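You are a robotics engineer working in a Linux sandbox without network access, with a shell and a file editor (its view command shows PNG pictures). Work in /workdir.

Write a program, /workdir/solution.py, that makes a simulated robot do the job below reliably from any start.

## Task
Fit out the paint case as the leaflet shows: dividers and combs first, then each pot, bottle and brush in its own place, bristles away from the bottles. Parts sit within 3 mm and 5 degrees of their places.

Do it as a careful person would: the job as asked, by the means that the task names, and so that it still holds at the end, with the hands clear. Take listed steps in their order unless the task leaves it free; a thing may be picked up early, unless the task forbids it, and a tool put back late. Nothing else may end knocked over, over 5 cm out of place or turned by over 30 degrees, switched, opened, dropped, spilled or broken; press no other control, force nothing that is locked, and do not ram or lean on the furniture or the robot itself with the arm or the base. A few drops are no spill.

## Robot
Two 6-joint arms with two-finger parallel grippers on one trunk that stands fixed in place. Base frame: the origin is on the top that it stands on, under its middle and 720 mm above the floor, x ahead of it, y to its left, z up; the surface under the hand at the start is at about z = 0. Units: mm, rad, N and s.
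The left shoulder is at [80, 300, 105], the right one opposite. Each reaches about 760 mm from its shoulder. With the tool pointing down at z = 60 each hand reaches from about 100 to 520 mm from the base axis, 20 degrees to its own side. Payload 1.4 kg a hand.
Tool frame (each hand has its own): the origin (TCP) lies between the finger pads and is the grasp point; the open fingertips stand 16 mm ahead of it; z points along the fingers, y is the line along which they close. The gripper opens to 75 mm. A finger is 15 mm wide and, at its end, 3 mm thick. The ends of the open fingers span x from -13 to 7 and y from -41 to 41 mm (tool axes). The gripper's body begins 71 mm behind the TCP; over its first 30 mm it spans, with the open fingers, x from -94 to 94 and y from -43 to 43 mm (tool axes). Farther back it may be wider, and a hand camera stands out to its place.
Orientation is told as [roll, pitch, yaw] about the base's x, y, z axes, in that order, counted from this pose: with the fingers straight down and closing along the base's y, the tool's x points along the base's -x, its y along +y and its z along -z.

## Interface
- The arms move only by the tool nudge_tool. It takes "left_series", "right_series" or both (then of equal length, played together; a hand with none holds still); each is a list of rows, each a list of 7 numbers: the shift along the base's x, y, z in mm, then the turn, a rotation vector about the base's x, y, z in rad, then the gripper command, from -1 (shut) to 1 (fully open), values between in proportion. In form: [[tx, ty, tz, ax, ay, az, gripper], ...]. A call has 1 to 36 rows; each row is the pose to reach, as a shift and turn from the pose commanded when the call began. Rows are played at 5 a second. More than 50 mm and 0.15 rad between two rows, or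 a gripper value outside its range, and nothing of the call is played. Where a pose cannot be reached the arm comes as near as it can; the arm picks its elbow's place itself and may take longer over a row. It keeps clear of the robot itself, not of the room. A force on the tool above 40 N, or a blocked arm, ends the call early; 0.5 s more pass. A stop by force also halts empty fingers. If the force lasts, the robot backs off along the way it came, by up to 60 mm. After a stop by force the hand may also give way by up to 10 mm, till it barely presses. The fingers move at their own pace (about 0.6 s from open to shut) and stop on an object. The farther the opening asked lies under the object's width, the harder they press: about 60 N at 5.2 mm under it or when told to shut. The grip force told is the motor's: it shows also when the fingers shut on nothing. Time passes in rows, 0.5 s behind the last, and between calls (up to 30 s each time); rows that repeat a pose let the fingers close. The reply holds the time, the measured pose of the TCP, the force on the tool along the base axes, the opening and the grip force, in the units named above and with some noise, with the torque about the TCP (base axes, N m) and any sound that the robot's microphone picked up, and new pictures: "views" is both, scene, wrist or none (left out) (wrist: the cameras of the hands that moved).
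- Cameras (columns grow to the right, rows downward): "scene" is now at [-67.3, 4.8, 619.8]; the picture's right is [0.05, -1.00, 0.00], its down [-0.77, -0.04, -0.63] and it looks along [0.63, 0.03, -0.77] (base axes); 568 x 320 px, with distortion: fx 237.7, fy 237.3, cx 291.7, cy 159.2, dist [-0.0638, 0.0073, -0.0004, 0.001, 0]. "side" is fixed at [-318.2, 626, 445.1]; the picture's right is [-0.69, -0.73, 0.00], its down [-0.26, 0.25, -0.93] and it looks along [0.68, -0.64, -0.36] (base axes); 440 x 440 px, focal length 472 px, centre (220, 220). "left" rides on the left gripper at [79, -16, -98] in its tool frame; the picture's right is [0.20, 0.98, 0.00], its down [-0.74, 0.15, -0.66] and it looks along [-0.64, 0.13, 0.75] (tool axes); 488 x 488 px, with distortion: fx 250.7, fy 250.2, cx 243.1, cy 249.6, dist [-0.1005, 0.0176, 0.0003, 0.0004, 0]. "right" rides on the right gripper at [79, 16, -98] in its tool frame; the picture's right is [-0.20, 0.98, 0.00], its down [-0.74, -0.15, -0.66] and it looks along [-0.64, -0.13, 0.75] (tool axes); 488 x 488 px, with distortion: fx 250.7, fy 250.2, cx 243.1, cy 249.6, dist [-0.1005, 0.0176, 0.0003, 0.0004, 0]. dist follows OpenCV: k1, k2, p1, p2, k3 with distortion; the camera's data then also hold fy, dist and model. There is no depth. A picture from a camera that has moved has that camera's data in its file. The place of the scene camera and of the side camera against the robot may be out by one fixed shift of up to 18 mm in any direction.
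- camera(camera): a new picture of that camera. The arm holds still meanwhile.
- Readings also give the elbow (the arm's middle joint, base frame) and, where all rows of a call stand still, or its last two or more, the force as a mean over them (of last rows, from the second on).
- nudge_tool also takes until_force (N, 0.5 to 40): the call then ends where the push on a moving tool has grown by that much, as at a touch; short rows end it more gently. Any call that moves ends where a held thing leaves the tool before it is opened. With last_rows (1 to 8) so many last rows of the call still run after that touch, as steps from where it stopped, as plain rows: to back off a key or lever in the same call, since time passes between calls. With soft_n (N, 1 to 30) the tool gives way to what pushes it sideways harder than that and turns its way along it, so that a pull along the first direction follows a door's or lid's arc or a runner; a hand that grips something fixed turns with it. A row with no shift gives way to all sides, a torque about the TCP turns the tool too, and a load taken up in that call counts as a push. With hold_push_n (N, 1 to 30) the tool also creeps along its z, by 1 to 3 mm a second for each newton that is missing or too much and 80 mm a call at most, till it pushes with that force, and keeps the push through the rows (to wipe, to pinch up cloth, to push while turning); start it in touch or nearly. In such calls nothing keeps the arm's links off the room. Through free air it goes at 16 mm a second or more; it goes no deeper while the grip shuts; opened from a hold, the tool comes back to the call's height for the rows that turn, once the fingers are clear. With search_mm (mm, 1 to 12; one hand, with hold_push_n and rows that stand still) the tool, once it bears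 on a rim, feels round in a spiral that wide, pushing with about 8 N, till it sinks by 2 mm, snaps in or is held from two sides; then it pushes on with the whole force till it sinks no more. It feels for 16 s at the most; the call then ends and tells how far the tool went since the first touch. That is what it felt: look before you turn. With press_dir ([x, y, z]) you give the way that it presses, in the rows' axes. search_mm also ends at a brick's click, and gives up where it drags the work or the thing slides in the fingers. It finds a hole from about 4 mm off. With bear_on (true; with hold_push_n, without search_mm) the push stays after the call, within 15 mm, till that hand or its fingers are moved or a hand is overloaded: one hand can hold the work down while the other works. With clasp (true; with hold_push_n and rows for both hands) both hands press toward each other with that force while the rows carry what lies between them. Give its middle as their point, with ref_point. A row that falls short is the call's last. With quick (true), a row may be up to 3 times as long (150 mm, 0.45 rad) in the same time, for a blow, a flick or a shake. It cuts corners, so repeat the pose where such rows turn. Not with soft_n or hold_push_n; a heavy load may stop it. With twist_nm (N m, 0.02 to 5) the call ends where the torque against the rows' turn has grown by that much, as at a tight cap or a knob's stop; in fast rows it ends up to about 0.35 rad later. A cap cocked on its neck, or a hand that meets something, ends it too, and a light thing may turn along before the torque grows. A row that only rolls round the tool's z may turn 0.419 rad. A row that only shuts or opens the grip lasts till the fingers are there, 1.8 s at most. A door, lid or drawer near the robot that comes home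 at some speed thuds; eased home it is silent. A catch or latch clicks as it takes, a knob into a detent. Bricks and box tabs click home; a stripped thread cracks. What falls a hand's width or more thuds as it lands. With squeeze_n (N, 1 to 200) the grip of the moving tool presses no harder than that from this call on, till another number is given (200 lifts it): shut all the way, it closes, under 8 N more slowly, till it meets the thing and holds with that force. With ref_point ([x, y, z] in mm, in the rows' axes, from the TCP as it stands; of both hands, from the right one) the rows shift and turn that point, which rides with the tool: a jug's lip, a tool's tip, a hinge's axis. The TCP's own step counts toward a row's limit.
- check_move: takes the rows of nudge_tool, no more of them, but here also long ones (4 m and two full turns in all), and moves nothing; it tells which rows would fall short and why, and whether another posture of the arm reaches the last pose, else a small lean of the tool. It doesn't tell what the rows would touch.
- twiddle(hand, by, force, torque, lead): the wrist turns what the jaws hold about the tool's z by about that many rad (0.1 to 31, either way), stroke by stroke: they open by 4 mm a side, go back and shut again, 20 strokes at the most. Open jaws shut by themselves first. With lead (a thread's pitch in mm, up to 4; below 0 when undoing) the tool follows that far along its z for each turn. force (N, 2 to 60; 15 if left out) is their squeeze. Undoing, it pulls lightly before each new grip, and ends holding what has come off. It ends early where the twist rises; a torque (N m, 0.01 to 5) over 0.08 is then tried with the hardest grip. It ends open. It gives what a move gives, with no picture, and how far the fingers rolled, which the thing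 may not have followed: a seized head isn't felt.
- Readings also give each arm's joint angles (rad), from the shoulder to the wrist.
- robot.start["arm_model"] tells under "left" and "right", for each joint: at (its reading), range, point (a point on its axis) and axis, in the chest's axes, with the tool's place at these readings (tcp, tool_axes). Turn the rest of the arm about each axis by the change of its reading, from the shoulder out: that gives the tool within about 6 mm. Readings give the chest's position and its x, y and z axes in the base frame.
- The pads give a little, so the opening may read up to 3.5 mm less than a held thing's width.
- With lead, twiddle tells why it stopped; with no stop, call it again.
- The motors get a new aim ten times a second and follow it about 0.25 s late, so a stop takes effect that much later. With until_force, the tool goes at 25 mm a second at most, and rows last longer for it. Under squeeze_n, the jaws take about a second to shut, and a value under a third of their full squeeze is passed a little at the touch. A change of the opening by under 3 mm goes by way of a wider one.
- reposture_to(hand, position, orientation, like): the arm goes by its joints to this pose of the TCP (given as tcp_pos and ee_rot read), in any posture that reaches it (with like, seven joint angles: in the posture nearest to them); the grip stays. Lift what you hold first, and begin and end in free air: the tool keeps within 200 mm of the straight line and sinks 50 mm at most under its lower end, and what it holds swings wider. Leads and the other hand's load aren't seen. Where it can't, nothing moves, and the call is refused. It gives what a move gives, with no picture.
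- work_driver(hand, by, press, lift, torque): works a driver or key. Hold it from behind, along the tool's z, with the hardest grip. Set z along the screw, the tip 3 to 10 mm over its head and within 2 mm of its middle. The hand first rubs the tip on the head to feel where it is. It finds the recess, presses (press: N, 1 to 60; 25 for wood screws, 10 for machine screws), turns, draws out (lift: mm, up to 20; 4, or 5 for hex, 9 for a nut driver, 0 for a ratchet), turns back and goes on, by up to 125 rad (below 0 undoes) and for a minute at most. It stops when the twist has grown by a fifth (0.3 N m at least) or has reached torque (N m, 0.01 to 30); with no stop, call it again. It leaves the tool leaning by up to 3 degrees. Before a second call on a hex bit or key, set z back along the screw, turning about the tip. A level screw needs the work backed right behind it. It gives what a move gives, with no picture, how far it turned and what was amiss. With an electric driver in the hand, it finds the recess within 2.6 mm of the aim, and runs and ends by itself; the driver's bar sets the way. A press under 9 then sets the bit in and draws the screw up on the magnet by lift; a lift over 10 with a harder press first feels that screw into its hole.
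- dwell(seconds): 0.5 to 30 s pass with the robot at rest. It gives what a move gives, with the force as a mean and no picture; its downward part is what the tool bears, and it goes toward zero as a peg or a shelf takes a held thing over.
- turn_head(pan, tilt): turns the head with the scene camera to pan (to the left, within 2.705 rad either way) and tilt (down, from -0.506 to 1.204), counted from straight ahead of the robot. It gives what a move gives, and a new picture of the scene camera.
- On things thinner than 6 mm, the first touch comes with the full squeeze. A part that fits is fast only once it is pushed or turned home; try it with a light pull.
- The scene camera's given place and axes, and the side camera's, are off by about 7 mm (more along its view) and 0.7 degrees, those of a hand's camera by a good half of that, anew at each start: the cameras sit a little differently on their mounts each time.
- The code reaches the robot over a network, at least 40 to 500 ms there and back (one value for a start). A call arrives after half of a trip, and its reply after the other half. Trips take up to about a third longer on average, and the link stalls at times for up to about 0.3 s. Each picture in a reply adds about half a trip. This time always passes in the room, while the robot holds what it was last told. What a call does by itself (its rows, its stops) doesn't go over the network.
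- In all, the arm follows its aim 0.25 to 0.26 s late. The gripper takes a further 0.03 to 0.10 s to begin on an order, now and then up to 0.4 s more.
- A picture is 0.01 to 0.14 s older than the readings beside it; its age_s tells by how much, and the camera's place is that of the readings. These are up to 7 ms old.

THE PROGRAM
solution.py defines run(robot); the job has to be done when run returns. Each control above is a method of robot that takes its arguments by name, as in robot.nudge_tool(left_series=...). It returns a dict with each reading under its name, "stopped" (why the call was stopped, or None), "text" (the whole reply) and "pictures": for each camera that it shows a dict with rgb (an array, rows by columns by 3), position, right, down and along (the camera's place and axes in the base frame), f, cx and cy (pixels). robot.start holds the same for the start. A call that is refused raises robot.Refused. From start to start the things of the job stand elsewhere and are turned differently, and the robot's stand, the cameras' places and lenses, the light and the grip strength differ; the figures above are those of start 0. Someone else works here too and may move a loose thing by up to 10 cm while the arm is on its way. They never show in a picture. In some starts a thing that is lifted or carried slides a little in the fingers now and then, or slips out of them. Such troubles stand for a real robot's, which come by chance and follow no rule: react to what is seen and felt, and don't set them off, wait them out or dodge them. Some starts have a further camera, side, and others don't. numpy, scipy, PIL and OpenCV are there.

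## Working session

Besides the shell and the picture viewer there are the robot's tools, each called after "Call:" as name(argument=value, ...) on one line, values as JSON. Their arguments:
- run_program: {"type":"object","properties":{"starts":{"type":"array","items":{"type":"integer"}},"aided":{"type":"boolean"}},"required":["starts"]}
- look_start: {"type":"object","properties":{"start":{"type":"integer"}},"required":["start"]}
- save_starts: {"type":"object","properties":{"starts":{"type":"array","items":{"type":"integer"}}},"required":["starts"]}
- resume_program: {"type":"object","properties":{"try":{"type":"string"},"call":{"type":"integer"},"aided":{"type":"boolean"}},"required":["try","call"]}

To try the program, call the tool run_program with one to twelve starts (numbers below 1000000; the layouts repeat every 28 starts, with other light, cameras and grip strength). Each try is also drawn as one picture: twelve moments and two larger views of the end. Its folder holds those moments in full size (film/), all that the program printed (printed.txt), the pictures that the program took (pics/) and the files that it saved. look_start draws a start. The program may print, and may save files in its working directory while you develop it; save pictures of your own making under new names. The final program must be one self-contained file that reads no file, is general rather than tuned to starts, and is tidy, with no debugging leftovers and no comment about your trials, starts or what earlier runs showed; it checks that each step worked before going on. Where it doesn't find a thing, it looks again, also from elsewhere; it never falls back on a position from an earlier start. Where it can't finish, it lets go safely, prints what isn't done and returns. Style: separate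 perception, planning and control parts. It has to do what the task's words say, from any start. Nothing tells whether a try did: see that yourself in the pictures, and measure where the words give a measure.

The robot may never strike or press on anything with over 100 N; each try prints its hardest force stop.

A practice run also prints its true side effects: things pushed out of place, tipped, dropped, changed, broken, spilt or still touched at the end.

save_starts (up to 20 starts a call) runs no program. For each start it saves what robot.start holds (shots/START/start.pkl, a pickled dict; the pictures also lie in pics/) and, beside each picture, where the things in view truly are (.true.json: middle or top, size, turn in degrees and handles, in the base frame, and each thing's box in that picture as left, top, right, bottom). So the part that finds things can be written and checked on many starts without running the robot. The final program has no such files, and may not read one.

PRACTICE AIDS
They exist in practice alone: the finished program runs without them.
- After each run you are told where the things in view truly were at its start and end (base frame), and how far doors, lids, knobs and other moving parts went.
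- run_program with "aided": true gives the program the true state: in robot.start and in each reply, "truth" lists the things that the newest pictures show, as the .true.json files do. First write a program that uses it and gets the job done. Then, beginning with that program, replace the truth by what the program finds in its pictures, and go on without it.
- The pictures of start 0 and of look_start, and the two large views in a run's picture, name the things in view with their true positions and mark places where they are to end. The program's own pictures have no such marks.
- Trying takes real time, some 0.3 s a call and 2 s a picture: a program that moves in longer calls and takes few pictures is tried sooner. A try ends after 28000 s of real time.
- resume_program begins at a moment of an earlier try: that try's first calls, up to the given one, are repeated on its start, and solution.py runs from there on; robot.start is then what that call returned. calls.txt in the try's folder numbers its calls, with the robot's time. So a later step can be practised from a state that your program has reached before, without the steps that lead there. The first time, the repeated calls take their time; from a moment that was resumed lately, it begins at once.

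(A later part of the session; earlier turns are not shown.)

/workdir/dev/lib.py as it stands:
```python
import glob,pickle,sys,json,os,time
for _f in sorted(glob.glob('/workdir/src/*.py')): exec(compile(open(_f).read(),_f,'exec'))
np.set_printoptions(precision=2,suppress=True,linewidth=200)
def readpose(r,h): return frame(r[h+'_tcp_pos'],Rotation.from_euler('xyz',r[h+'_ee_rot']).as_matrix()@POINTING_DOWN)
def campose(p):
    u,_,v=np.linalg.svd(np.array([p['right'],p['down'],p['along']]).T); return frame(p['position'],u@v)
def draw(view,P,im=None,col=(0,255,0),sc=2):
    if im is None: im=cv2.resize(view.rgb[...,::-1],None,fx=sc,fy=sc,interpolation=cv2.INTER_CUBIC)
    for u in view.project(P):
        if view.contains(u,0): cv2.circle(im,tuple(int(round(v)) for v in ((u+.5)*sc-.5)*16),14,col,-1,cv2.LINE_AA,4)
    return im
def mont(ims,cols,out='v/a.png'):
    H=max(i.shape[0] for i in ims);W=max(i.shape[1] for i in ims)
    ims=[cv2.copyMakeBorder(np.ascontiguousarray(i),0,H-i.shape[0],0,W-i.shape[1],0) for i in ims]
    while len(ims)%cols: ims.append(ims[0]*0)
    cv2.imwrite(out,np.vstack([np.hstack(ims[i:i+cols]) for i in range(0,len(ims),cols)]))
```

View /workdir/start0/pics/000_scene.png

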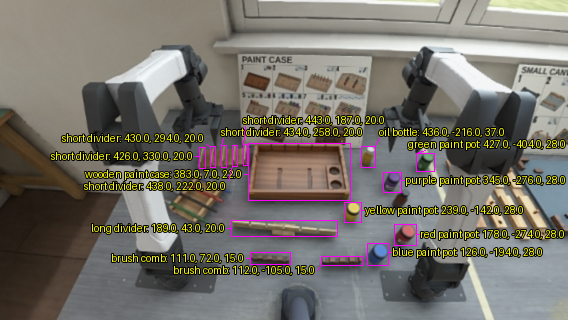

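```bash
cd /workdir && cat solution.py && cat dev/exp_base.py && cat dev/t.py && cat dev/cal_finger2.py && ls v shots/0 shots/0/pics runs/006_start0 runs/006_start0/pics | head -150
```

```text
import numpy as np
from scipy.spatial.transform import Rotation as Rot
R0=np.diag([-1.,1,-1])
def rv(v):
    v=np.asarray(v,float); t=np.linalg.norm(v)
    if t<1e-12: return np.eye(3)
    k=v/t; K=np.array([[0,-k[2],k[1]],[k[2],0,-k[0]],[-k[1],k[0],0]])
    return np.eye(3)+np.sin(t)*K+(1-np.cos(t))*K@K
def T(R,p):
    M=np.eye(4); M[:3,:3]=R; M[:3,3]=p; return M
def inv(M): return T(M[:3,:3].T,-M[:3,:3].T@M[:3,3])
def tool(r,h): return T(Rot.from_euler('xyz',r[h+'_ee_rot']).as_matrix()@R0,r[h+'_tcp_pos'])
def cam(p):
    R=np.array([p['right'],p['down'],p['along']]).T; u,_,v=np.linalg.svd(R); return T(u@v,p['position'])
def logR(R): return Rot.from_matrix(R).as_rotvec()
IDX=[0,1,3,4,5,6]
class Arm:
    def __init__(s,m):
        s.q0=np.array(m['at'])[IDX]; s.pt=np.array(m['point'])[IDX]+[0,0,105]; s.ax=np.array(m['axis'])[IDX]
        s.ax/=np.linalg.norm(s.ax,axis=1)[:,None]
        u,_,v=np.linalg.svd(np.array(m['tool_axes']).T); s.T0=T(u@v,np.array(m['tcp'])+[0,0,105]); s.rng=np.array(m['range'])[IDX]
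    def fk(s,q,full=False):
        M=np.eye(4); P=[];A=[]
        for i in range(6):
            P.append(M[:3,:3]@s.pt[i]+M[:3,3]); A.append(M[:3,:3]@s.ax[i])
            R=rv(s.ax[i]*(q[i]-s.q0[i])); M=M@T(R,s.pt[i]-R@s.pt[i])
        M=M@s.T0
        return (M,np.array(P),np.array(A)) if full else M
MIR=np.diag([1.,-1,1,1])
def ik(M,h):
    if h=='right': M=MIR@M@MIR
    x,d,p=M[:3,0],M[:3,2],M[:3,3]
    W=p-166.3*d-44*x-[60,300,105]
    az=np.arctan2(W[1],W[0]); r=np.array([np.cos(az),np.sin(az),0]); t=np.array([-r[1],r[0],0])
    a=np.arctan2(d@r,d[2])%(2*np.pi)
    q5=np.arccos(np.clip(-d@t,-1,1))
    f=-np.cos(a)*r+np.sin(a)*np.array([0,0,1.])
    q6=np.arctan2(x@np.cross(d,f),-x@f)
    u=W@r-20-74*np.sin(a); v=W[2]-74*np.cos(a)
    L1,L2=264.,252.3; c=(u*u+v*v-L1*L1-L2*L2)/(2*L1*L2)
    if abs(c)>=1: return None
    e=np.arccos(c); q2=np.arctan2(u,v)-np.arctan2(L2*np.sin(e),L1+L2*np.cos(e)); q3=e+0.24
    return np.array([-az,q2,q3,a-q2-q3,q5,q6])
RNG=np.array([[-2.58309,3.01942],[-1.53589,2.05949],[0.3,3.05433],[-1.53589,1.53589],[0.03491,3.10669],[-2.05949,2.05949]])
def margin(M,h):
    q=ik(M,h)
    return -1 if q is None else min((q-RNG[:,0]).min(),(RNG[:,1]-q).min())
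def pose(p,yaw=0,lean=0,roll=0):
    return T(rv([0,0,yaw])@rv([0,-lean,0])@rv([roll,0,0])@R0,p)
import pickle
LOG=[]
class A:
    def __init__(s,robot):
        s.r=robot; s.last=robot.start; s.g={'left':1,'right':1}
        s.cmd={h:tool(s.last,h) for h in s.g}; LOG.append((None,robot.start))
    def rec(s,tag,r):
        s.last=r; LOG.append((tag,r)); return r
    def rows(s,h,Ms,views=None,g=None,**kw):
        if g is not None: s.g[h]=g
        C=s.cmd[h]
        rows=[list(M[:3,3]-C[:3,3])+list(logR(M[:3,:3]@C[:3,:3].T))+[s.g[h]] for M in Ms]
        kw[h+'_series']=[[float(v) for v in r] for r in rows]
        if views: kw['views']=views
        s.cmd[h]=Ms[-1]
        r=s.rec((h,Ms[-1]),s.r.nudge_tool(**kw))
        if 'out of reach' in r['text'] or r['stopped']: print('!!',r['stopped'],[l for l in r['text'].split('\n') if 'reach' in l])
        return r
    def move(s,h,M,views=None,g=None,hold=2,step=30,**kw):
        C=s.cmd[h]; d=M[:3,3]-C[:3,3]; w=logR(M[:3,:3]@C[:3,:3].T)
        n=int(max(np.linalg.norm(d)/step,np.linalg.norm(w)/0.12))+1
        Ms=[T(rv(w*k/n)@C[:3,:3],C[:3,3]+d*k/n) for k in range(1,n+1)]
        return s.rows(h,Ms+[Ms[-1]]*hold,views,g,**kw)
    def err(s,h):
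        M=tool(s.last,h); C=s.cmd[h]
        return M[:3,3]-C[:3,3], logR(M[:3,:3]@C[:3,:3].T)
np.set_printoptions(precision=3,suppress=True,linewidth=200)
def chain(q):
    P=[];A=[]; R=rv([0,0,-q[0]]); p=np.array([60.,300,105]); P.append(p);A.append(np.array([0,0,-1.]))
    p=p+R@[20,0,0]; t=R[:,1]; P.append(p);A.append(t)
    p=p+R@rv([0,q[1],0])@[0,0,264.]; P.append(p);A.append(t)
    p=p+R@rv([0,q[1]+q[2]-.24,0])@[0,0,252.3]; P.append(p);A.append(t)
    R=R@rv([0,q[1]+q[2]+q[3],0]); p=p+R@[0,0,74.]; P.append(p);A.append(-R[:,0])
    R=R@rv([np.pi/2-q[4],0,0]); P.append(p);A.append(-R[:,2]); R=R@rv([0,0,-q[5]])
    return T(R,p+R@[44,0,166.3]),np.array(P),np.array(A)
def fk(q,h):
    M=chain(q)[0]; return M if h=='left' else MIR@M@MIR
def grav(q):
    M,P,A=chain(q); tau=np.zeros(6)
    for m,c,n in ((1.2,(P[1]+P[2])/2,2),(.9,(P[2]+P[3])/2,3),(.45,P[3]*.3+P[4]*.7,4),(.4,P[4]+M[:3,2]*20,5),(.75,P[4]+M[:3,2]*80+M[:3,0]*5,6)):
        for i in range(n): tau[i]+=A[i]@np.cross(c-P[i],[0,0,-9.81*m])/1000
    return tau
def run(robot):
    a=A(robot); h='left'; out=open('o.txt','w'); rng=np.random.default_rng(0)
    a.move(h,pose([380,200,140],0,.3),g=-.5)
    base=pose([400,100,105],0,.35); a.move(h,base); q0=ik(base,h)
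    def rep(name,fn,n=10):
        E=[];Q=[]
        for k in range(n):
            q=q0+rng.normal(0,.003,6); r=a.rows(h,[fk(x,h) for x in fn(q)]); e,w=a.err(h); E.append(np.r_[e,w*57.3]); Q.append((ik(tool(r,h),h)-q)*1000)
        print(name,'mean',np.mean(E,0),'sd',np.std(E,0),'\n   q',np.mean(Q,0),np.std(Q,0),file=out,flush=True)
    s=np.array([1,-1,-1,1,1,1.])
    rep('still',lambda q:[q]*3,6)
    rep('app3',lambda q:[q+s*d for d in (.03,.03,.015,0,0,0)])
    rep('app_slow',lambda q:[q+s*d for d in (.03,.03,.02,.012,.009,.006,.004,.002,0,0,0)])
    rep('app_neg',lambda q:[q-s*d for d in (.03,.03,.02,.012,.009,.006,.004,.002,0,0,0)])
    rep('dith1',lambda q:[q+s*.03*(1-k/14)*(-1)**k for k in range(14)]+[q]*2)
    rep('dith2',lambda q:[q+s*.02*(1-k/20)*(-1)**(k//2) for k in range(20)]+[q]*2)
    rep('dith3',lambda q:[q+s*.016*(1-k/34)*(-1)**k for k in range(34)]+[q]*2)
    for k in range(24):
        r=a.rows(h,[fk(q0+s*.001*k,h)]*2); print(k,(ik(tool(r,h),h)-q0)*1000*s,(np.array(r[h+'_joint angles'])[IDX]-q0)*1000*s,file=out)
import pickle
LOG=[]
class A:
    def __init__(s,robot):
        s.r=robot; s.last=robot.start; s.g={'left':1,'right':1}
        s.cmd={h:tool(s.last,h) for h in s.g}; LOG.append((None,robot.start))
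    def rec(s,tag,r):
        s.last=r; LOG.append((tag,r)); return r
    def rows(s,h,Ms,views=None,g=None,**kw):
        if g is not None: s.g[h]=g
        C=s.cmd[h]
        rows=[list(M[:3,3]-C[:3,3])+list(logR(M[:3,:3]@C[:3,:3].T))+[s.g[h]] for M in Ms]
        kw[h+'_series']=[[float(v) for v in r] for r in rows]
        if views: kw['views']=views
        s.cmd[h]=Ms[-1]
        r=s.rec((h,Ms[-1]),s.r.nudge_tool(**kw))
        if 'out of reach' in r['text'] or r['stopped']: print('!!',r['stopped'],[l for l in r['text'].split('\n') if 'reach' in l])
        return r
    def move(s,h,M,views=None,g=None,hold=2,step=30,**kw):
        C=s.cmd[h]; d=M[:3,3]-C[:3,3]; w=logR(M[:3,:3]@C[:3,:3].T)
        n=int(max(np.linalg.norm(d)/step,np.linalg.norm(w)/0.12))+1
        Ms=[T(rv(w*k/n)@C[:3,:3],C[:3,3]+d*k/n) for k in range(1,n+1)]
        return s.rows(h,Ms+[Ms[-1]]*hold,views,g,**kw)
    def err(s,h):
        M=tool(s.last,h); C=s.cmd[h]
        return M[:3,3]-C[:3,3], logR(M[:3,:3]@C[:3,:3].T)
np.set_printoptions(precision=3,suppress=True,linewidth=200)
def chain(q):
    P=[];A=[]; R=rv([0,0,-q[0]]); p=np.array([60.,300,105]); P.append(p);A.append(np.array([0,0,-1.]))
    p=p+R@[20,0,0]; t=R[:,1]; P.append(p);A.append(t)
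    p=p+R@rv([0,q[1],0])@[0,0,264.]; P.append(p);A.append(t)
    p=p+R@rv([0,q[1]+q[2]-.24,0])@[0,0,252.3]; P.append(p);A.append(t)
    R=R@rv([0,q[1]+q[2]+q[3],0]); p=p+R@[0,0,74.]; P.append(p);A.append(-R[:,0])
    R=R@rv([np.pi/2-q[4],0,0]); P.append(p);A.append(-R[:,2]); R=R@rv([0,0,-q[5]])
    return T(R,p+R@[44,0,166.3]),np.array(P),np.array(A)
def fk(q,h):
    M=chain(q)[0]; return M if h=='left' else MIR@M@MIR
def grav(q):
    M,P,A=chain(q); tau=np.zeros(6)
    for m,c,n in ((1.2,(P[1]+P[2])/2,2),(.9,(P[2]+P[3])/2,3),(.45,P[3]*.3+P[4]*.7,4),(.4,P[4]+M[:3,2]*20,5),(.75,P[4]+M[:3,2]*80+M[:3,0]*5,6)):
        for i in range(n): tau[i]+=A[i]@np.cross(c-P[i],[0,0,-9.81*m])/1000
    return tau
exec(open('dev/lib.py').read())
S={}
for s in range(32):
    r=pickle.load(open(f'shots/{s}/start.pkl','rb')); v=View(r['pictures']['scene'],campose(r['pictures']['scene']))
    t=json.load(open(f'shots/{s}/pics/000_scene.true.json')); t=t if isinstance(t,list) else t['things']
    P=grid(np.arange(60,500,8.),np.arange(-400,500,8.),[0]); u=v.project(P); u=u[v.contains(u)].astype(int); c=v.rgb[u[:,1],u[:,0]].astype(float)
    m=np.median(c,0)
    for k in range(3): m=np.median(c[np.abs(np.log((c+1)/m)-np.log((c+1)/m).mean(1)[:,None]).max(1)<.05],0)
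    print(s,m,end='; ')
    n=v.rgb/m
    for x in t:
        p=np.array(x['centre'],float); name=x['name']
        if 'pot' in name: p[2]=45
        u=v.project(p); 
        if not v.contains(u,8): continue
        i,j=u.round().astype(int); rad=5 if 'case' not in name else 12; w=n[j-rad:j+rad+1,i-rad:i+rad+1].reshape(-1,3); sat=(w.max(1)-w.min(1))/w.max(1)
        k=np.argsort(-sat if 'divider' not in name else -w[:,0]*(sat>.12))[:(20 if 'pot' in name else 10 if 'case' not in name else 400)]; S.setdefault(name,[]).append(np.median(w[k],0))
print()
for k,c in S.items():
    c=np.array(c); hsv=cv2.cvtColor(c[None].astype(np.float32),cv2.COLOR_RGB2HSV)[0]; hsv=hsv[hsv[:,1]>.12]; hsv[:,0]=(hsv[:,0]+30)%360-30
    print(k,len(hsv),*[np.percentile(hsv[:,i],[3,20,50,80,97]) for i in range(3)])
import sys; sys.path.insert(0,'dev')
from vis import *
import pickle
np.set_printoptions(precision=2,suppress=True,linewidth=200)
F0=np.array([[15.3,5.5,0,6.7,1.8,-3.6,2],[11.8,8.5,0,7.4,2.4,-8.6,2.6],[-13.2,8.2,0.8,7.8,6.5,-27,6],[-50,7.75,2.9,8.2,21.4,-52,17]],float)
F0=np.array([F0,F0]); NS=(2,12,18)
def verts(F,sg,w): return np.array([[(xi,sg*(w/2+yi),z),(xo,sg*(w/2+t),z),(xf,sg*(w/2+tf),z),(xf,sg*w/2,z)] for z,xi,yi,xo,t,xf,tf in F])
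def both(F,w,h): return [verts(F[k],sg*(1 if h=='left' else -1),w) for k,sg in enumerate((-1,1))]
def samples(F,w,h):
    P=[];D=[]
    for V in both(F,w,h):
        for i,n in enumerate(NS):
            for j in range(4):
                a,b=V[i,j],V[i+1,j]; P.append(a+(b-a)*((np.arange(n)+.5)/n*(.8 if i==2 else 1))[:,None]); D.append(np.tile((b-a)/np.linalg.norm(b-a),(n,1)))
        for j in range(4):
            a,b=V[0,j],V[0,(j+1)%4]; P.append(a+(b-a)*np.array([[.4],[.6]])); D.append(np.tile((b-a)/np.linalg.norm(b-a),(2,1)))
    return np.vstack(P),np.vstack(D)
def hulls(F,w,h): return [ConvexHull(V[i:i+2].reshape(-1,3)).equations for V in both(F,w,h) for i in range(3)]+[ConvexHull([(x,y,z) for x in (-60,8) for y in (-62,62) for z in (-56,-130)]).equations]
def silhouette(v,F,w,h):
    P,D=samples(F,w,h); uv,n,_=normals(v,P,D); eye=v.pose[:3,3]; H=hulls(F,w,h); hit=[]
    for s in (-.4,.4,-4,4):
        far=eye+v.rays(uv+s*n)*400; hit.append(np.any([hull_hides(e,eye,far) for e in H],0))
    return (hit[0]!=hit[1])&np.where(hit[0],~hit[3],~hit[2])&v.inside(uv),np.where(hit[0],1.,-1.)
if __name__=='__main__':
    G={}
    for run in ('005_start0','005_start12','005_start25'):
        for tag,r in pickle.load(open(f'runs/{run}/log.pkl','rb'))[1:]:
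            for h,p in r['pictures'].items():
                w=min((0,18.9,38,56,75),key=lambda x:abs(x-r[h+'_width'])); G.setdefault((run,h),{}).setdefault(w,[]).append(p)
    for k in G: G[k]=[(View(dict(ps[0],rgb=np.mean([p['rgb'] for p in ps],0)),MOUNT[k[1]]),w) for w,ps in G[k].items() if w>0]
    for s in range(32):
        r=pickle.load(open(f'shots/{s}/start.pkl','rb'))
        for h in ('left','right'): G[(s,h)]=[(View(r['pictures'][h],MOUNT[h]),75.)]
    X=pickle.load(open("dev/finger2.pkl","rb"))[1]; F=F0.copy(); free=np.ones(F.shape,bool); free[:,3,0]=False; free[:,:2,2]=False
    sigF=np.ones(F.shape)*3; sigF[...,5]=5; L=np.diag(1/np.array([3]*3+[.005]*3)**2)
    for it,reach in enumerate((8,6,5,5,4,4,3,3,3,2.5,2.5,2,2)):
        m=free.sum(); H=np.diag(1/sigF[free]**2); b=H@(F-F0)[free]; keep={}; qs=[]
        for k,vs in G.items():
            h=k[1]; A=L.copy(); a=L@X[k]; B=np.zeros((6,m)); C=np.zeros((m,m)); c=np.zeros(m); q=[]
            for v,w in vs:
                v.pose=twist(X[k],MOUNT[h][:3,3])@MOUNT[h]
                ok,sign=silhouette(v,F,w,h); P,D=samples(F,w,h); dP=[]
                for ij in zip(*np.nonzero(free)):
                    E=F.copy(); E[ij]+=1; dP.append((samples(E,w,h)[0]-P)[ok])
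                P=P[ok]; uv,n,_=normals(v,P,D[ok]); off,st=v.edges(uv,n,reach,sign[ok])
                f=lambda Q:(v.project(Q)*n).sum(1); g=np.array([(f(P+e*.01)-f(P))/.01 for e in np.eye(3)]).T
                Jp=-np.c_[g,np.cross(P-v.pose[:3,3],g)]; Jq=np.einsum('knj,nj->nk',np.array(dP),g); r=-off
                W=st/(st+5)/(1+(r/max(.6,reach*.4))**2)**2*(4 if len(vs)>1 else .5); q.append(np.mean((np.abs(r)<.5)&(st>0)))
                A+=(Jp.T*W)@Jp; a+=(Jp.T*W)@r; B+=(Jp.T*W)@Jq; C+=(Jq.T*W)@Jq; c+=(Jq.T*W)@r
            Ai=np.linalg.inv(A); H+=C-B.T@Ai@B; b+=c-B.T@Ai@a; keep[k]=(Ai,a,B); qs.append(np.mean(q))
        d=-np.linalg.solve(H,b); F[free]+=d
        for k,(Ai,a,B) in keep.items(): X[k]=X[k]-Ai@(a+B@d)
        print(reach,np.array(qs[:6]),np.median(qs),np.min(qs),flush=True)
    print(F); A=np.array(list(X.values()))*[1,1,1,57.3,57.3,57.3]; print(A[:6]); print(A[[6,7,30,31,56,57]]); print(A[6::2].mean(0),A[7::2].mean(0),A[6:].std(0),np.abs(A).max(0)); print(np.array(qs))
    pickle.dump((F,X),open('dev/finger2.pkl','wb'))
runs/006_start0:
calls.txt
film
film.png
log.pkl
pics
printed.txt
solution.py

runs/006_start0/pics:
000_left.json
000_left.png
000_right.json
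000_right.png
000_scene.json
000_scene.png
000_side.json
000_side.png
004_left.json
004_left.png
007_left.json
007_left.png
009_left.json
009_left.png
012_left.json
012_left.png
014_left.json
014_left.png
017_left.json
017_left.png
019_left.json
019_left.png
022_left.json
022_left.png
024_left.json
024_left.png
027_left.json
027_left.png
029_left.json
029_left.png
032_left.json
032_left.png
035_left.json
035_left.png
037_left.json
037_left.png
040_left.json
040_left.png
042_left.json
042_left.png
044_left.json
044_left.png
047_left.json
047_left.png
049_left.json
049_left.png
052_left.json
052_left.png
054_left.json
054_left.png
057_left.json
057_left.png
059_left.json
059_left.png
062_left.json
062_left.png
065_left.json
065_left.png
068_left.json
068_left.png
070_left.json
070_left.png
073_left.json
073_left.png
075_left.json
075_left.png
078_left.json
078_left.png
081_left.json
081_left.png
082_left.json
082_left.png
083_left.json
083_left.png
084_left.json
084_left.png
085_left.json
085_left.png
087_left.json
087_left.png
092_right.json
092_right.png
094_right.json
094_right.png
097_right.json
097_right.png
099_right.json
099_right.png
101_right.json
101_right.png
104_right.json
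104_right.png
106_right.json
106_right.png
108_right.json
108_right.png
110_right.json
110_right.png
113_right.json
113_right.png
115_right.json
115_right.png
118_right.json
118_right.png
120_right.json
120_right.png
122_right.json
122_right.png
124_right.json
124_right.png
127_right.json
127_right.png
129_right.json
129_right.png
130_right.json
130_right.png
132_right.json
132_right.png
133_right.json
133_right.png

shots/0:
pics
start.pkl

shots/0/pics:
000_left.json
000_left.png
000_left.true.json
000_right.json
000_right.png
000_right.true.json
000_scene.json
000_scene.png
000_scene.true.json
000_side.json
000_side.png
000_side.true.json

v:
```

```bash
cd /workdir && cat dev/ba_parts.py dev/cal_case.py dev/cal_arm2.py dev/vis.py
```

```text
exec(open('dev/lib.py').read())
obs=pickle.load(open('dev/armobs.pkl','rb')); FX=pickle.load(open('dev/finger2.pkl','rb'))[1]
cal={}
for h in HANDS:
    O=[o for o in obs if o['run']=='005_start0' and o['h']==h]; m=twist(FX[('005_start0',h)],CAMERA_MOUNT[h][:3,3])@CAMERA_MOUNT[h]
    def res(x):
        R=[difference(forward(o['j']+x[:6],h)@twist(x[6:12])@m@inverse(CAMERA_MOUNT[h]),o['W']@planar(*x[12:])@o['C']@inverse(CAMERA_MOUNT[h]))*[1,1,1,200,200,200] for o in O]
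        return np.r_[np.ravel(R),x/np.r_[[.05]*6,[1]*3,[.007]*3,.3,.3,.005]]
    s=least_squares(res,np.zeros(15),x_scale='jac'); x=s.x; print(h,x[:6]*57.3,x[6:],s.fun[:-15].std()); cal[h]=(x[:6],twist(x[6:12])@m)
def fingers(w):
    return Solid([[(x,sg*(w/2+y),z) for z,x0,t in st for x in (x0,8) for y in (0,t)] for sg in (-1,1) for st in (((15.5,-4,2.4),(-12,-26,7.4)),((-12,-26,7.4),(-50,-50,24),(-72,-55,26)))]+[grid((-70,9),(-48,48),(-60,-130))])
L=pickle.load(open('runs/006_start0/log.pkl','rb')); V=[]
for tag,r in L[1:]:
    for h,p in r['pictures'].items():
        q=joint_angles(campose(p)@inverse(CAMERA_MOUNT[h]),h); Tt=forward(q+cal[h][0],h)
        V.append(View(p,Tt@cal[h][1],[(fingers(75),Tt,3)]))
truth=L[0][1]['truth']
def tp(name,k=0,z=0,dyaw=0):
    t=[t for t in truth if name in t['name']][k]; return planar(*t['centre'][:2],np.radians(t['yaw']+dyaw),z)
def ba(name,make,par,pose,views,free6=(3,3,2,.01,.01,.03),reaches=(4,4,4,3,3,2.5,2,2,2),show=4,sigv=(3,.006),fixed=()):
    names=[k for k in par if k not in fixed]; par=dict(par); p0=dict(par); mv=[np.zeros(6) for v in views]; mo=np.zeros(6); pose0=pose
    shape=make(type('P',(),par))
    for i,v in enumerate(views):
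        P,D=visible_edges(v,shape,pose)
        if len(P)<20: continue
        G=grid(np.arange(-9,9.1,.75),np.arange(-9,9.1,.75),[-2,0,2]); W=apply(pose,P[::2]); n=v.normals(W,D[::2]@pose[:3,:3].T)[1]
        mv[i][:3]=G[edge_score(v,v.project(W+G[:,None]),n).argmax()]
    for it,reach in enumerate(reaches):
        shape=make(type('P',(),par)); sh=[make(type('P',(),dict(par,**{k:par[k]+1e-3}))) for k in names]
        n=len(names); N=n+6+6*len(views); H=np.diag(np.r_[[1/9.]*n,1/np.array(free6)**2,np.tile([sigv[0]**-2]*3+[sigv[1]**-2]*3,len(views))])
        x=np.r_[[par[k]-p0[k] for k in names],mo,np.ravel(mv)]; b=-H@x; qs=[]; ims=[]; c=pose0[:3,3]
        for i,v in enumerate(views):
            M=twist(mv[i],v.eye)@twist(mo,c)@pose0; eye=apply(inverse(M),v.eye)
            def allpts(s):
                s.hides=lambda e,p,grow=0:np.zeros(len(p),bool); out=s.edges(eye); del s.hides; return out
            P,D=allpts(shape); W=apply(M,P); ok=~shape.hides(eye,P)&v.sees(W)&(v.normals(W,D@M[:3,:3].T)[2]*norm(W-v.eye)>50)
            if ok.sum()<20: continue
            J,off,w=edge_equations(v,M,P[ok],D[ok],reach,c); Jv=np.c_[J[:,:3],np.cross(W[ok]-v.eye,J[:,:3])]; Jp=[]
            for s in sh:
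                Q=allpts(s)[0]; Jp.append((((Q-P)[ok]/1e-3)@M[:3,:3].T*J[:,:3]).sum(1) if len(Q)==len(P) else 0*off)
            A=np.zeros((len(off),N)); A[:,:n]=np.array(Jp).T*(it>=2); A[:,n:n+6]=J; A[:,n+6+6*i:n+12+6*i]=Jv
            qs.append(np.mean((np.abs(off)<.8)&(w>0))); w=w/(1+(off/max(.5,reach*.4))**2)**2; H+=(A.T*w)@A; b+=(A.T*w)@off
            if it==len(reaches)-1:
                im=draw(v,W[ok],sc=3); u=v.project(W[ok])*3; lo=np.maximum(u.min(0)-30,0).astype(int); hi=(u.max(0)+30).astype(int); ims.append(im[lo[1]:hi[1],lo[0]:hi[0]][::-1,::-1])
        d=np.linalg.solve(H,b)
        for k,e in zip(names,d): par[k]+=e*1.3
        mo=mo+d[n:n+6]; mv=np.array(mv)+d[n+6:].reshape(-1,6)
    print(name,{k:round(float(v),2) for k,v in par.items()},'\n  pose',mo*[1,1,1,57.3,57.3,57.3],'q',np.array(qs),'viewcorr',np.abs(mv).mean(0)*[1,1,1,57.3,57.3,57.3]); print(np.array([(apply(twist(m,v.eye)@twist(mo,c),c)-c) for m,v in zip(mv,views)]).T); return ims,twist(mo,c)@pose0
if __name__=='__main__':
    ims=[]
    long=lambda p:Blocks([[(-p.t,p.t),(-139,139),(0,30)]],[[(-9,9),(k*45-p.nw/2,k*45+p.nw/2),(p.nz,40)] for k in range(-2,3)])
    def longs(p):
        return Blocks([[(-p.t,p.t),(-139,139),(0,30)],[(-p.sx,-p.g),(-p.sy,p.sy),(-5,p.sz)],[(p.g,p.sx),(-p.sy,p.sy),(-5,p.sz)],[(-p.sx,p.sx),(-p.sy,p.sy),(-5,0)]],[[(-p.t,p.t),(k*45-p.nw/2,k*45+p.nw/2),(p.nz,40)] for k in range(-2,3)])
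    ims+=ba('long',longs,dict(t=2.51,nw=7.5,nz=15.1,sx=15.1,sy=30.1,sz=7.1,g=3.2),tp('long',0,5,90),V[16:30])[0][1:3]
    comb=lambda p:Blocks([[(-p.L,p.L),(-p.t,p.t),(0,p.H)]],[[(k*p.p-p.nw/2,k*p.p+p.nw/2),(-9,9),(p.nz,40)] for k in (-1.5,-.5,.5,1.5)])
    ims+=ba('comb',comb,dict(L=48.1,t=6.1,H=30.1,p=24.,nw=11.,nz=21.1),tp('comb',0,0,90),V[16:30])[0][-2:]
    def rack(p):
        return Blocks([[(-p.px,p.px),(-p.py,p.py),(0,p.pz)]],[[(-50,50),(k*p.p-p.g,k*p.p+p.g),(5,40)] for k in range(-2,3)])
    def rackd(p):
        b=[[(-p.px,p.px),(-p.py,p.py),(0,5)]]; ys=[-p.py]+[k*p.p+s*p.g for k in range(-2,3) for s in (-1,1)]+[p.py]
        b+=[[(-p.px,p.px),(ys[2*i],ys[2*i+1]),(5,p.pz)] for i in range(6)]
        for k in range(-2,3):
            y=(k*p.p-2.5,k*p.p+2.5); b+=[[(-p.L,p.nx-p.nw/2),y,(5,35)],[(p.nx+p.nw/2,p.L),y,(5,35)],[(-p.L,p.L),y,(p.nz,35)]]
        return Blocks(b)
    ims+=ba('rack',rackd,dict(px=31.1,py=83.1,pz=12.1,p=36.,g=3.2,L=33.55,nx=-18.6,nw=7.5,nz=20.1),tp('short',2,0,90),V[0:8])[0][1:3]
    mont(ims,2)
import sys; sys.path.insert(0,'dev')
from vis import *
import pickle
from scipy.optimize import least_squares
np.set_printoptions(precision=2,suppress=True,linewidth=200)
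PAR=dict(wall=10.,floor=12.,pitch=45.,sw=6.01,sd=4.5,lx=34.,lw=6.02,ld=4.51,g1=-32.,g2=62.,gw=13.,gx0=-83.,gx1=13.,gz=7.,bz=30.,by=-87.,bx=18.,h1=-58.,h2=-8.,hy=-111.,hr=17.,H=44.)
def case(p,ns=None):
    g=type('P',(),p); X,Y=95-g.wall,145-g.wall
    cut=[[(-X,X),(g.by,Y),(g.floor,60)],[(g.bx,X),(-Y,Y),(g.floor,60)],[(-X,X),(-Y,Y),(g.bz,60)],[(g.lx-g.lw/2,g.lx+g.lw/2),(-Y-g.ld,Y+g.ld),(g.floor,60)]]
    cut+=[[(0,X+g.sd),(k*g.pitch-g.sw/2,k*g.pitch+g.sw/2),(g.floor,60)] for k in range(-2,3)]
    for c in cut[4:]: c[0]=(g.bx,X+g.sd)
    cut+=[[(g.gx0,g.gx1),(y-g.gw/2,y+g.gw/2),(g.gz,60)] for y in (g.g1,g.g2)]
    E,S=box_edges([[(-95,95),(-145,145),(0,g.H)]],cut)
    E=[e for e in E if e[0][2]>0 or e[1][2]>0]
    if ns is None: ns=[max(1,int(np.linalg.norm(e[1]-e[0])/3)) for e in E]
    assert len(ns)==len(E)
    P=[];D=[];CV=[]
    for (a,b,n1,n2,cv),n in zip(E,ns):
        P.append(a+(b-a)*((np.arange(n)+.5)/n)[:,None]); D.append(np.tile((b-a)/np.linalg.norm(b-a),(n,1))); CV+=[cv]*n
    t=np.arange(36)/36*2*np.pi
    for x in (g.h1,g.h2):
        P.append(np.c_[x+g.hr*np.cos(t),g.hy+g.hr*np.sin(t),0*t+g.bz]); D.append(np.c_[-np.sin(t),np.cos(t),0*t]); CV+=[True]*36
    return np.vstack(P),np.vstack(D),S,ns,np.array(CV)
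def visible(view,P,D,S,h,w):
    eye=view.pose[:3,3]; ok=~box_hides(S,eye,P); Pt=app(MOUNT[h]@inv(view.pose),P)
    for eq in finger_hulls(h,w): ok&=~hull_hides(eq,MOUNT[h][:3,3],Pt,5)
    uv,n,L=normals(view,P,D)
    return ok&view.inside(uv)&(app(inv(view.pose),P)[:,2]>20)&(L>.25)
def coarse(view,P,D):
    t=cv2.GaussianBlur(view.tone,(0,0),1); gx=cv2.Sobel(t,-1,1,0)/8; gy=cv2.Sobel(t,-1,0,1)/8
    A,B,C=(gx*gx).mean(2),(gx*gy).mean(2),(gy*gy).mean(2); maps=[]
    for k in range(12):
        c,s=np.cos(k*np.pi/12),np.sin(k*np.pi/12); a=np.sqrt(np.maximum(A*c*c+2*B*c*s+C*s*s,0)); b=np.sqrt(np.maximum(A+C-a*a,0))
        m=np.maximum(a-2*b,0); m=m/(m+4); maps.append(cv2.GaussianBlur(cv2.dilate(m,np.ones((3,3))),(0,0),1.5))
    maps=np.array(maps); uv,n,_=normals(view,P,D); k=np.round(np.arctan2(n[:,1],n[:,0])/np.pi*12).astype(int)%12
    Pc=app(inv(view.pose),P); best=[]
    G=[(a,b,c) for a in np.arange(-.12,.121,.012) for b in np.arange(-.12,.121,.012) for c in np.arange(-.1,.101,.025)]
    u=view.proj_cam(np.einsum('gij,nj->gni',Rot.from_rotvec(G).as_matrix(),Pc)); u=np.clip(u.round().astype(int),0,487)
    sc=maps[k[None],u[...,1],u[...,0]].mean(1)
    return [view.pose@T(rv(G[i]).T,[0,0,0]) for i in np.argsort(-sc)[:4]]
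def load(run):
    L=pickle.load(open(f'runs/{run}/log.pkl','rb')); out=[]
    c=[t for t in L[0][1]['truth'] if 'case' in t['name']][0]; W=T(rv([0,0,np.radians(c['yaw']+90)]),[*c['centre'][:2],0])
    for tag,r in L[1:]:
        for h,p in r['pictures'].items(): out.append(dict(run=run,h=h,r=r,W=W,view=View(p,inv(W)@cam(p)),w=r[h+'_width'],cmd=tag[1]))
    return out
if __name__=='__main__':
    obs=sum([load(r) for r in ('005_start0','005_start12','005_start25')],[])
    P,D,S,ns,CV=case(PAR)
    for o in obs:
        v=o['view']; ok=visible(v,P,D,S,o['h'],o['w']); res=[]
        for C in coarse(v,P[ok][::3],D[ok][::3]):
            v.pose=C
            for reaches in ((10,8,6,4),(4,3,2,2)):
                ok=visible(v,P,D,S,o['h'],o['w']); M,i=fit(v,P[ok],D[ok],v.pose[:3,3],[10]*3+[.1]*3,reaches); v.pose=inv(M)@v.pose
            res.append(((i['ok']&(np.abs(i['r'])<1)).mean(),v.pose))
        o['q'],v.pose=max(res,key=lambda x:x[0])
    print(np.array([o['q'] for o in obs]))
    pickle.dump([o['view'].pose for o in obs],open('dev/poses0.pkl','wb'))
    ims=[draw(o['view'],P[visible(o['view'],P,D,S,o['h'],o['w'])],sc=1.6) for o in (obs[26],obs[28],obs[25],obs[5])]
    cv2.imwrite('v/a.png',np.vstack([np.hstack(ims[:2]),np.hstack(ims[2:])]))
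import sys; sys.path.insert(0,'dev')
from vis import *
import pickle
from scipy.optimize import least_squares
np.set_printoptions(precision=2,suppress=True,linewidth=200)
obs=pickle.load(open('dev/armobs.pkl','rb'))
def chain(q):
    P=[];A=[]; R=rv([0,0,-q[0]]); p=np.array([60.,300,105]); P.append(p);A.append(np.array([0,0,-1.]))
    p=p+R@[20,0,0]; t=R[:,1]; P.append(p);A.append(t)
    p=p+R@rv([0,q[1],0])@[0,0,264.]; P.append(p);A.append(t)
    p=p+R@rv([0,q[1]+q[2]-.24,0])@[0,0,252.3]; P.append(p);A.append(t)
    R=R@rv([0,q[1]+q[2]+q[3],0]); p=p+R@[0,0,74.]; P.append(p);A.append(-R[:,0])
    R=R@rv([np.pi/2-q[4],0,0]); P.append(p);A.append(-R[:,2]); R=R@rv([0,0,-q[5]])
    return T(R,p+R@[44,0,166.3]),np.array(P),np.array(A)
def fk(q,h):
    M=chain(q)[0]; return M if h=='left' else MIR@M@MIR
def grav(q):
    M,P,A=chain(q); tau=np.zeros(6)
    for m,c,n in ((1.2,(P[1]+P[2])/2,2),(.9,(P[2]+P[3])/2,3),(.45,P[3]*.3+P[4]*.7,4),(.4,P[4]+M[:3,2]*20,5),(.75,P[4]+M[:3,2]*80+M[:3,0]*5,6)):
        for i in range(n): tau[i]+=A[i]@np.cross(c-P[i],[0,0,-9.81*m])/1000
    return tau
if __name__=='__main__':
  print(np.abs(fk(obs[0]['j'],'left')-obs[0]['Tr']).max())
  for o in obs: o['g']=grav(o['j']); o['dir']=np.clip((o['jc']-o['j'])/.003,-1,1)
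  for key in ('j','jr'):
   for run in ('005_start0','005_start12','005_start25'):
    for h in ('left','right'):
        O=[o for o in obs if o['run']==run and o['h']==h]
        for name,use in (('off',(0,0,0)),('grav',(1,0,0)),('grav+back',(1,1,0)),('grav+scale',(1,0,1))):
            def res(x,full=False):
                R=[]
                for o in O:
                    q=o[key]+x[:6]+use[0]*x[15:21]*o['g']+use[1]*x[21:27]*o['dir']+use[2]*x[27:33]*(o['j']-[.7,.4,1.2,1.2,1.6,.3])
                    C=fk(q,h)@T(rv(x[9:12]),x[6:9])@MOUNT[h]; Ct=o['W']@T(rv([0,0,x[14]]),[*x[12:14],0])@o['C']
                    a=C@inv(MOUNT[h]); b=Ct@inv(MOUNT[h])
                    R.append(np.r_[a[:3,3]-b[:3,3],logR(a[:3,:3]@b[:3,:3].T)*200])
                if full: return np.array(R)
                return np.r_[np.ravel(R),x/np.r_[[.05]*6,[3]*3,[.007]*3,.3,.3,.005,[.01]*6,[.01]*6,[.03]*6]*.5]
            x=least_squares(res,np.zeros(33),x_scale=np.r_[[.05]*6,[3]*3,[.007]*3,.3,.3,.005,[.01]*18],max_nfev=6).x
            print(key,run,h,name,'rms',res(x,1).std(0),'off',x[:6]*57.3,'mnt',x[6:9],x[9:12]*57.3,*( ['g',x[15:21]*57.3] if name=='grav' else ['b',x[21:27]*57.3] if use[1] else ['s',x[27:33]*100] if use[2] else []))
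   break
import numpy as np, cv2
from scipy.spatial import ConvexHull
from kin import *
def app(M,P): return P@M[:3,:3].T+M[:3,3]
class View:
    def __init__(s,pic,pose=None):
        s.rgb=pic['rgb']; s.pose=cam(pic) if pose is None else pose
        s.f=np.array([pic['f'],pic.get('fy',pic['f'])]); s.c=np.array([pic['cx'],pic['cy']]); s.dist=np.array(pic.get('dist',np.zeros(5)),float)
        s.h,s.w=s.rgb.shape[:2]
        s.tone=cv2.GaussianBlur(np.sqrt(s.rgb.astype(np.float32)+8)*16,(0,0),0.6)
    def proj_cam(s,P):
        z=np.maximum(P[...,2],1e-3); x=P[...,0]/z; y=P[...,1]/z; r2=np.minimum(x*x+y*y,4); k1,k2,p1,p2=s.dist[:4]
        g=1+k1*r2+k2*r2*r2
        return np.stack([x*g+2*p1*x*y+p2*(r2+2*x*x),y*g+p1*(r2+2*y*y)+2*p2*x*y],-1)*s.f+s.c
    def project(s,P): return s.proj_cam((P-s.pose[:3,3])@s.pose[:3,:3])
    def rays(s,uv):
        K=np.array([[s.f[0],0,s.c[0]],[0,s.f[1],s.c[1]],[0,0,1]])
        u=cv2.undistortPointsIter(np.asarray(uv,float).reshape(-1,1,2),K,s.dist,None,None,(1,20,0))[:,0]
        return np.c_[u,np.ones(len(u))]@s.pose[:3,:3].T
    def onplane(s,uv,z):
        d=s.rays(uv); o=s.pose[:3,3]; return o+d*((z-o[2])/d[:,2])[:,None]
    def inside(s,uv,m=3): return (uv[...,0]>m)&(uv[...,1]>m)&(uv[...,0]<s.w-1-m)&(uv[...,1]<s.h-1-m)
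    def edges(s,uv,n,reach,sign=None):
        step=.5 if reach<=4 else 1.
        o=np.arange(-reach-2*step,reach+2.1*step,step); t=np.c_[-n[:,1],n[:,0]]; prof=0
        al=(-1.5,0,1.5)
        for a in al:
            q=(uv[:,None]+o[None,:,None]*n[:,None]+a*t[:,None]).astype(np.float32)
            prof=prof+cv2.remap(s.tone,q[...,0],q[...,1],cv2.INTER_CUBIC,borderMode=cv2.BORDER_REPLICATE)
        g=(prof[:,2:]-prof[:,:-2])/(2*step*len(al)); m=np.sqrt((g*g).mean(2)); o=o[1:-1]
        pk=(m[:,1:-1]>=m[:,:-2])&(m[:,1:-1]>m[:,2:])&(m[:,1:-1]>1.5)
        if sign is not None: pk&=g[:,1:-1].sum(2)*sign[:,None]>=0
        sc=pk*m[:,1:-1]/(m[:,1:-1]+5)*np.exp(-.5*(o[1:-1]/(.7*reach))**2)
        k=sc.argmax(1); i=np.arange(len(k)); a,b,c=m[i,k],m[i,k+1],m[i,k+2]
        return o[k+1]+step*.5*(a-c)/np.minimum(a-2*b+c,-1e-6)*pk[i,k], b*pk[i,k]
def box_edges(add,cut=()):
    add=np.array(add,float).reshape(-1,3,2); cut=np.array(cut,float).reshape(-1,3,2)
    g=[np.unique(np.r_[add[:,a].ravel(),cut[:,a].ravel()]) for a in range(3)]
    occ=np.zeros([len(x)+1 for x in g],bool)
    for B,v in ((add,True),(cut,False)):
        for b in B: occ[tuple(slice(*(np.searchsorted(g[a],b[a])+1)) for a in range(3))]=v
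    E=[]
    for a in range(3):
        b,c=(a+1)%3,(a+2)%3; o=occ.transpose(a,b,c)
        code=o[:,:-1,:-1]*1+o[:,1:,:-1]*2+o[:,:-1,1:]*4+o[:,1:,1:]*8
        for j,k in zip(*np.nonzero(np.isin(code,(1,2,4,8,7,11,13,14)).any(0))):
            run=code[:,j,k]; ch=np.flatnonzero(np.diff(run))
            for i0,i1 in zip(ch[:-1],ch[1:]):
                v=int(run[i1])
                if v not in (1,2,4,8,7,11,13,14): continue
                convex=v in (1,2,4,8); cell={1:(0,0),2:(1,0),4:(0,1),8:(1,1)}[v if convex else 15-v]
                p=np.zeros(3);q=np.zeros(3);n1=np.zeros(3);n2=np.zeros(3)
                p[a],q[a]=g[a][i0],g[a][i1]; p[b]=q[b]=g[b][j]; p[c]=q[c]=g[c][k]
                sg=1 if convex else -1; n1[b]=sg*(1-2*cell[0]); n2[c]=sg*(1-2*cell[1])
                E.append((p,q,n1,n2,convex))
    S=[]; left=occ.copy()
    while left.any():
        lo=np.array(np.unravel_index(left.argmax(),left.shape)); hi=lo+1
        for a in range(3):
            while True:
                h=hi.copy(); h[a]+=1
                if not occ[tuple(map(slice,lo,h))].all(): break
                hi=h
        left[tuple(map(slice,lo,hi))]=False; S.append([(g[a][lo[a]-1],g[a][hi[a]-1]) for a in range(3)])
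    return E,np.array(S)
def box_hides(S,eye,P,grow=-.05):
    d=P-eye; d=np.where(np.abs(d)<1e-9,1e-9,d)
    a=(S[None,:,:,0]-grow-eye)/d[:,None]; b=(S[None,:,:,1]+grow-eye)/d[:,None]
    t0=np.minimum(a,b).max(2); t1=np.maximum(a,b).min(2)
    return ((t0<t1)&(t0<1)&(t1>0)).any(1)
def hull_hides(eq,eye,P,grow=0):
    den=(P-eye)@eq[:,:3].T; num=grow-(eq[:,:3]@eye+eq[:,3]); t=num/np.where(np.abs(den)<1e-9,1e-9,den)
    t0=np.where(den<0,t,-np.inf).max(1); t1=np.where(den>=0,t,np.inf).min(1)
    return (t0<t1)&(t0<1)&(t1>0)
def draw(view,P,im=None,col=(0,255,0),sc=2):
    if im is None: im=cv2.resize(view.rgb[...,::-1],None,fx=sc,fy=sc,interpolation=cv2.INTER_CUBIC)
    for u in view.project(P):
        if view.inside(u,0): cv2.circle(im,tuple(int(round(v)) for v in ((u+.5)*sc-.5)*16),14,col,-1,cv2.LINE_AA,4)
    return im
def twist(v,c):
    R=rv(v[3:]); return T(R,c+v[:3]-R@c)
def normals(view,P,D):
    uv=view.project(P); t=view.project(P+.05*D)-uv; L=np.linalg.norm(t,axis=1); t/=np.maximum(L,1e-9)[:,None]
    return uv,np.c_[t[:,1],-t[:,0]],L/.05
def fit(view,P,D,c,sig,reaches=(10,6,4,2.5,2,2)):
    v=np.zeros(6); L=np.diag(1/np.array(sig,float)**2)
    for reach in reaches:
        M=twist(v,c); uv,n,_=normals(view,app(M,P),D@M[:3,:3].T)
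        off,st=view.edges(uv,n,reach); ok=(st>0)&view.inside(uv); goal=(uv*n).sum(1)+off
        res=lambda v:(view.project(app(twist(v,c),P))*n).sum(1)-goal
        J=np.array([(res(v+e)-res(v))/e.sum() for e in np.diag([.01]*3+[1e-4]*3)]).T; r0=res(v); dv=np.zeros(6)
        for k in range(6):
            r=r0+J@dv; s=max(.35,reach*(.5 if k<2 else .2)); w=ok*st/(st+5)/(1+(r/s)**2)**2
            dv=-np.linalg.solve((J.T*w)@J+L,(J.T*w)@r0+L@v)
        v=v+dv
    return twist(v,c),dict(goal=goal,n=n,w=w,r=r0+J@dv,st=st,ok=ok)
MOUNT={'left':T(rv([-0.5995,-0.4881,1.3036]),[78.62,-16.31,-97.6]),'right':T(rv([-0.5149,-0.6325,1.6899]),[78.62,16.31,-97.6])}
def finger_hulls(h,w):
    out=[]
    for sg in (-1,1):
        V=[(x,sg*(w/2+y),z) for z,x0,t in ((16,-4,3),(-12,-25,9),(-50,-50,25),(-72,-55,26)) for x in (x0,8) for y in (0,t)]
        out.append(ConvexHull(V).equations)
    out.append(ConvexHull([(x,y,z) for x in (-70,9) for y in (-48,48) for z in (-63,-130)]).equations)
    return out
```

```bash
cd /workdir && cat dev/mont.py && python dev/mont.py v/a.png 4 1 1 runs/006_start0/pics/{004,012,024,032,044,057,068,084}_left.png runs/006_start0/pics/{092,101,113,129}_right.png; python - <<'E'
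import cv2
print(cv2.imread('/workdir/v/a.png').shape)
E
```

```text
import sys,cv2,numpy as np
out=sys.argv[1]; cols=int(sys.argv[2]); sc=float(sys.argv[3]); rot=int(sys.argv[4]); fs=sys.argv[5:]
ims=[]
for f in fs:
    im=cv2.imread(f)
    if rot: im=im[::-1,::-1].copy()
    im=cv2.resize(im,None,fx=sc,fy=sc,interpolation=cv2.INTER_CUBIC if sc>1 else cv2.INTER_AREA)
    cv2.putText(im,f.split('/')[-1][:-4],(3,14),0,.5,(0,255,255),1); ims.append(im)
H=max(i.shape[0] for i in ims);W=max(i.shape[1] for i in ims)
ims=[cv2.copyMakeBorder(i,0,H-i.shape[0],0,W-i.shape[1],0) for i in ims]
while len(ims)%cols: ims.append(ims[0]*0)
cv2.imwrite(out,np.vstack([np.hstack(ims[i:i+cols]) for i in range(0,len(ims),cols)]))
(1464, 1952, 3)
```

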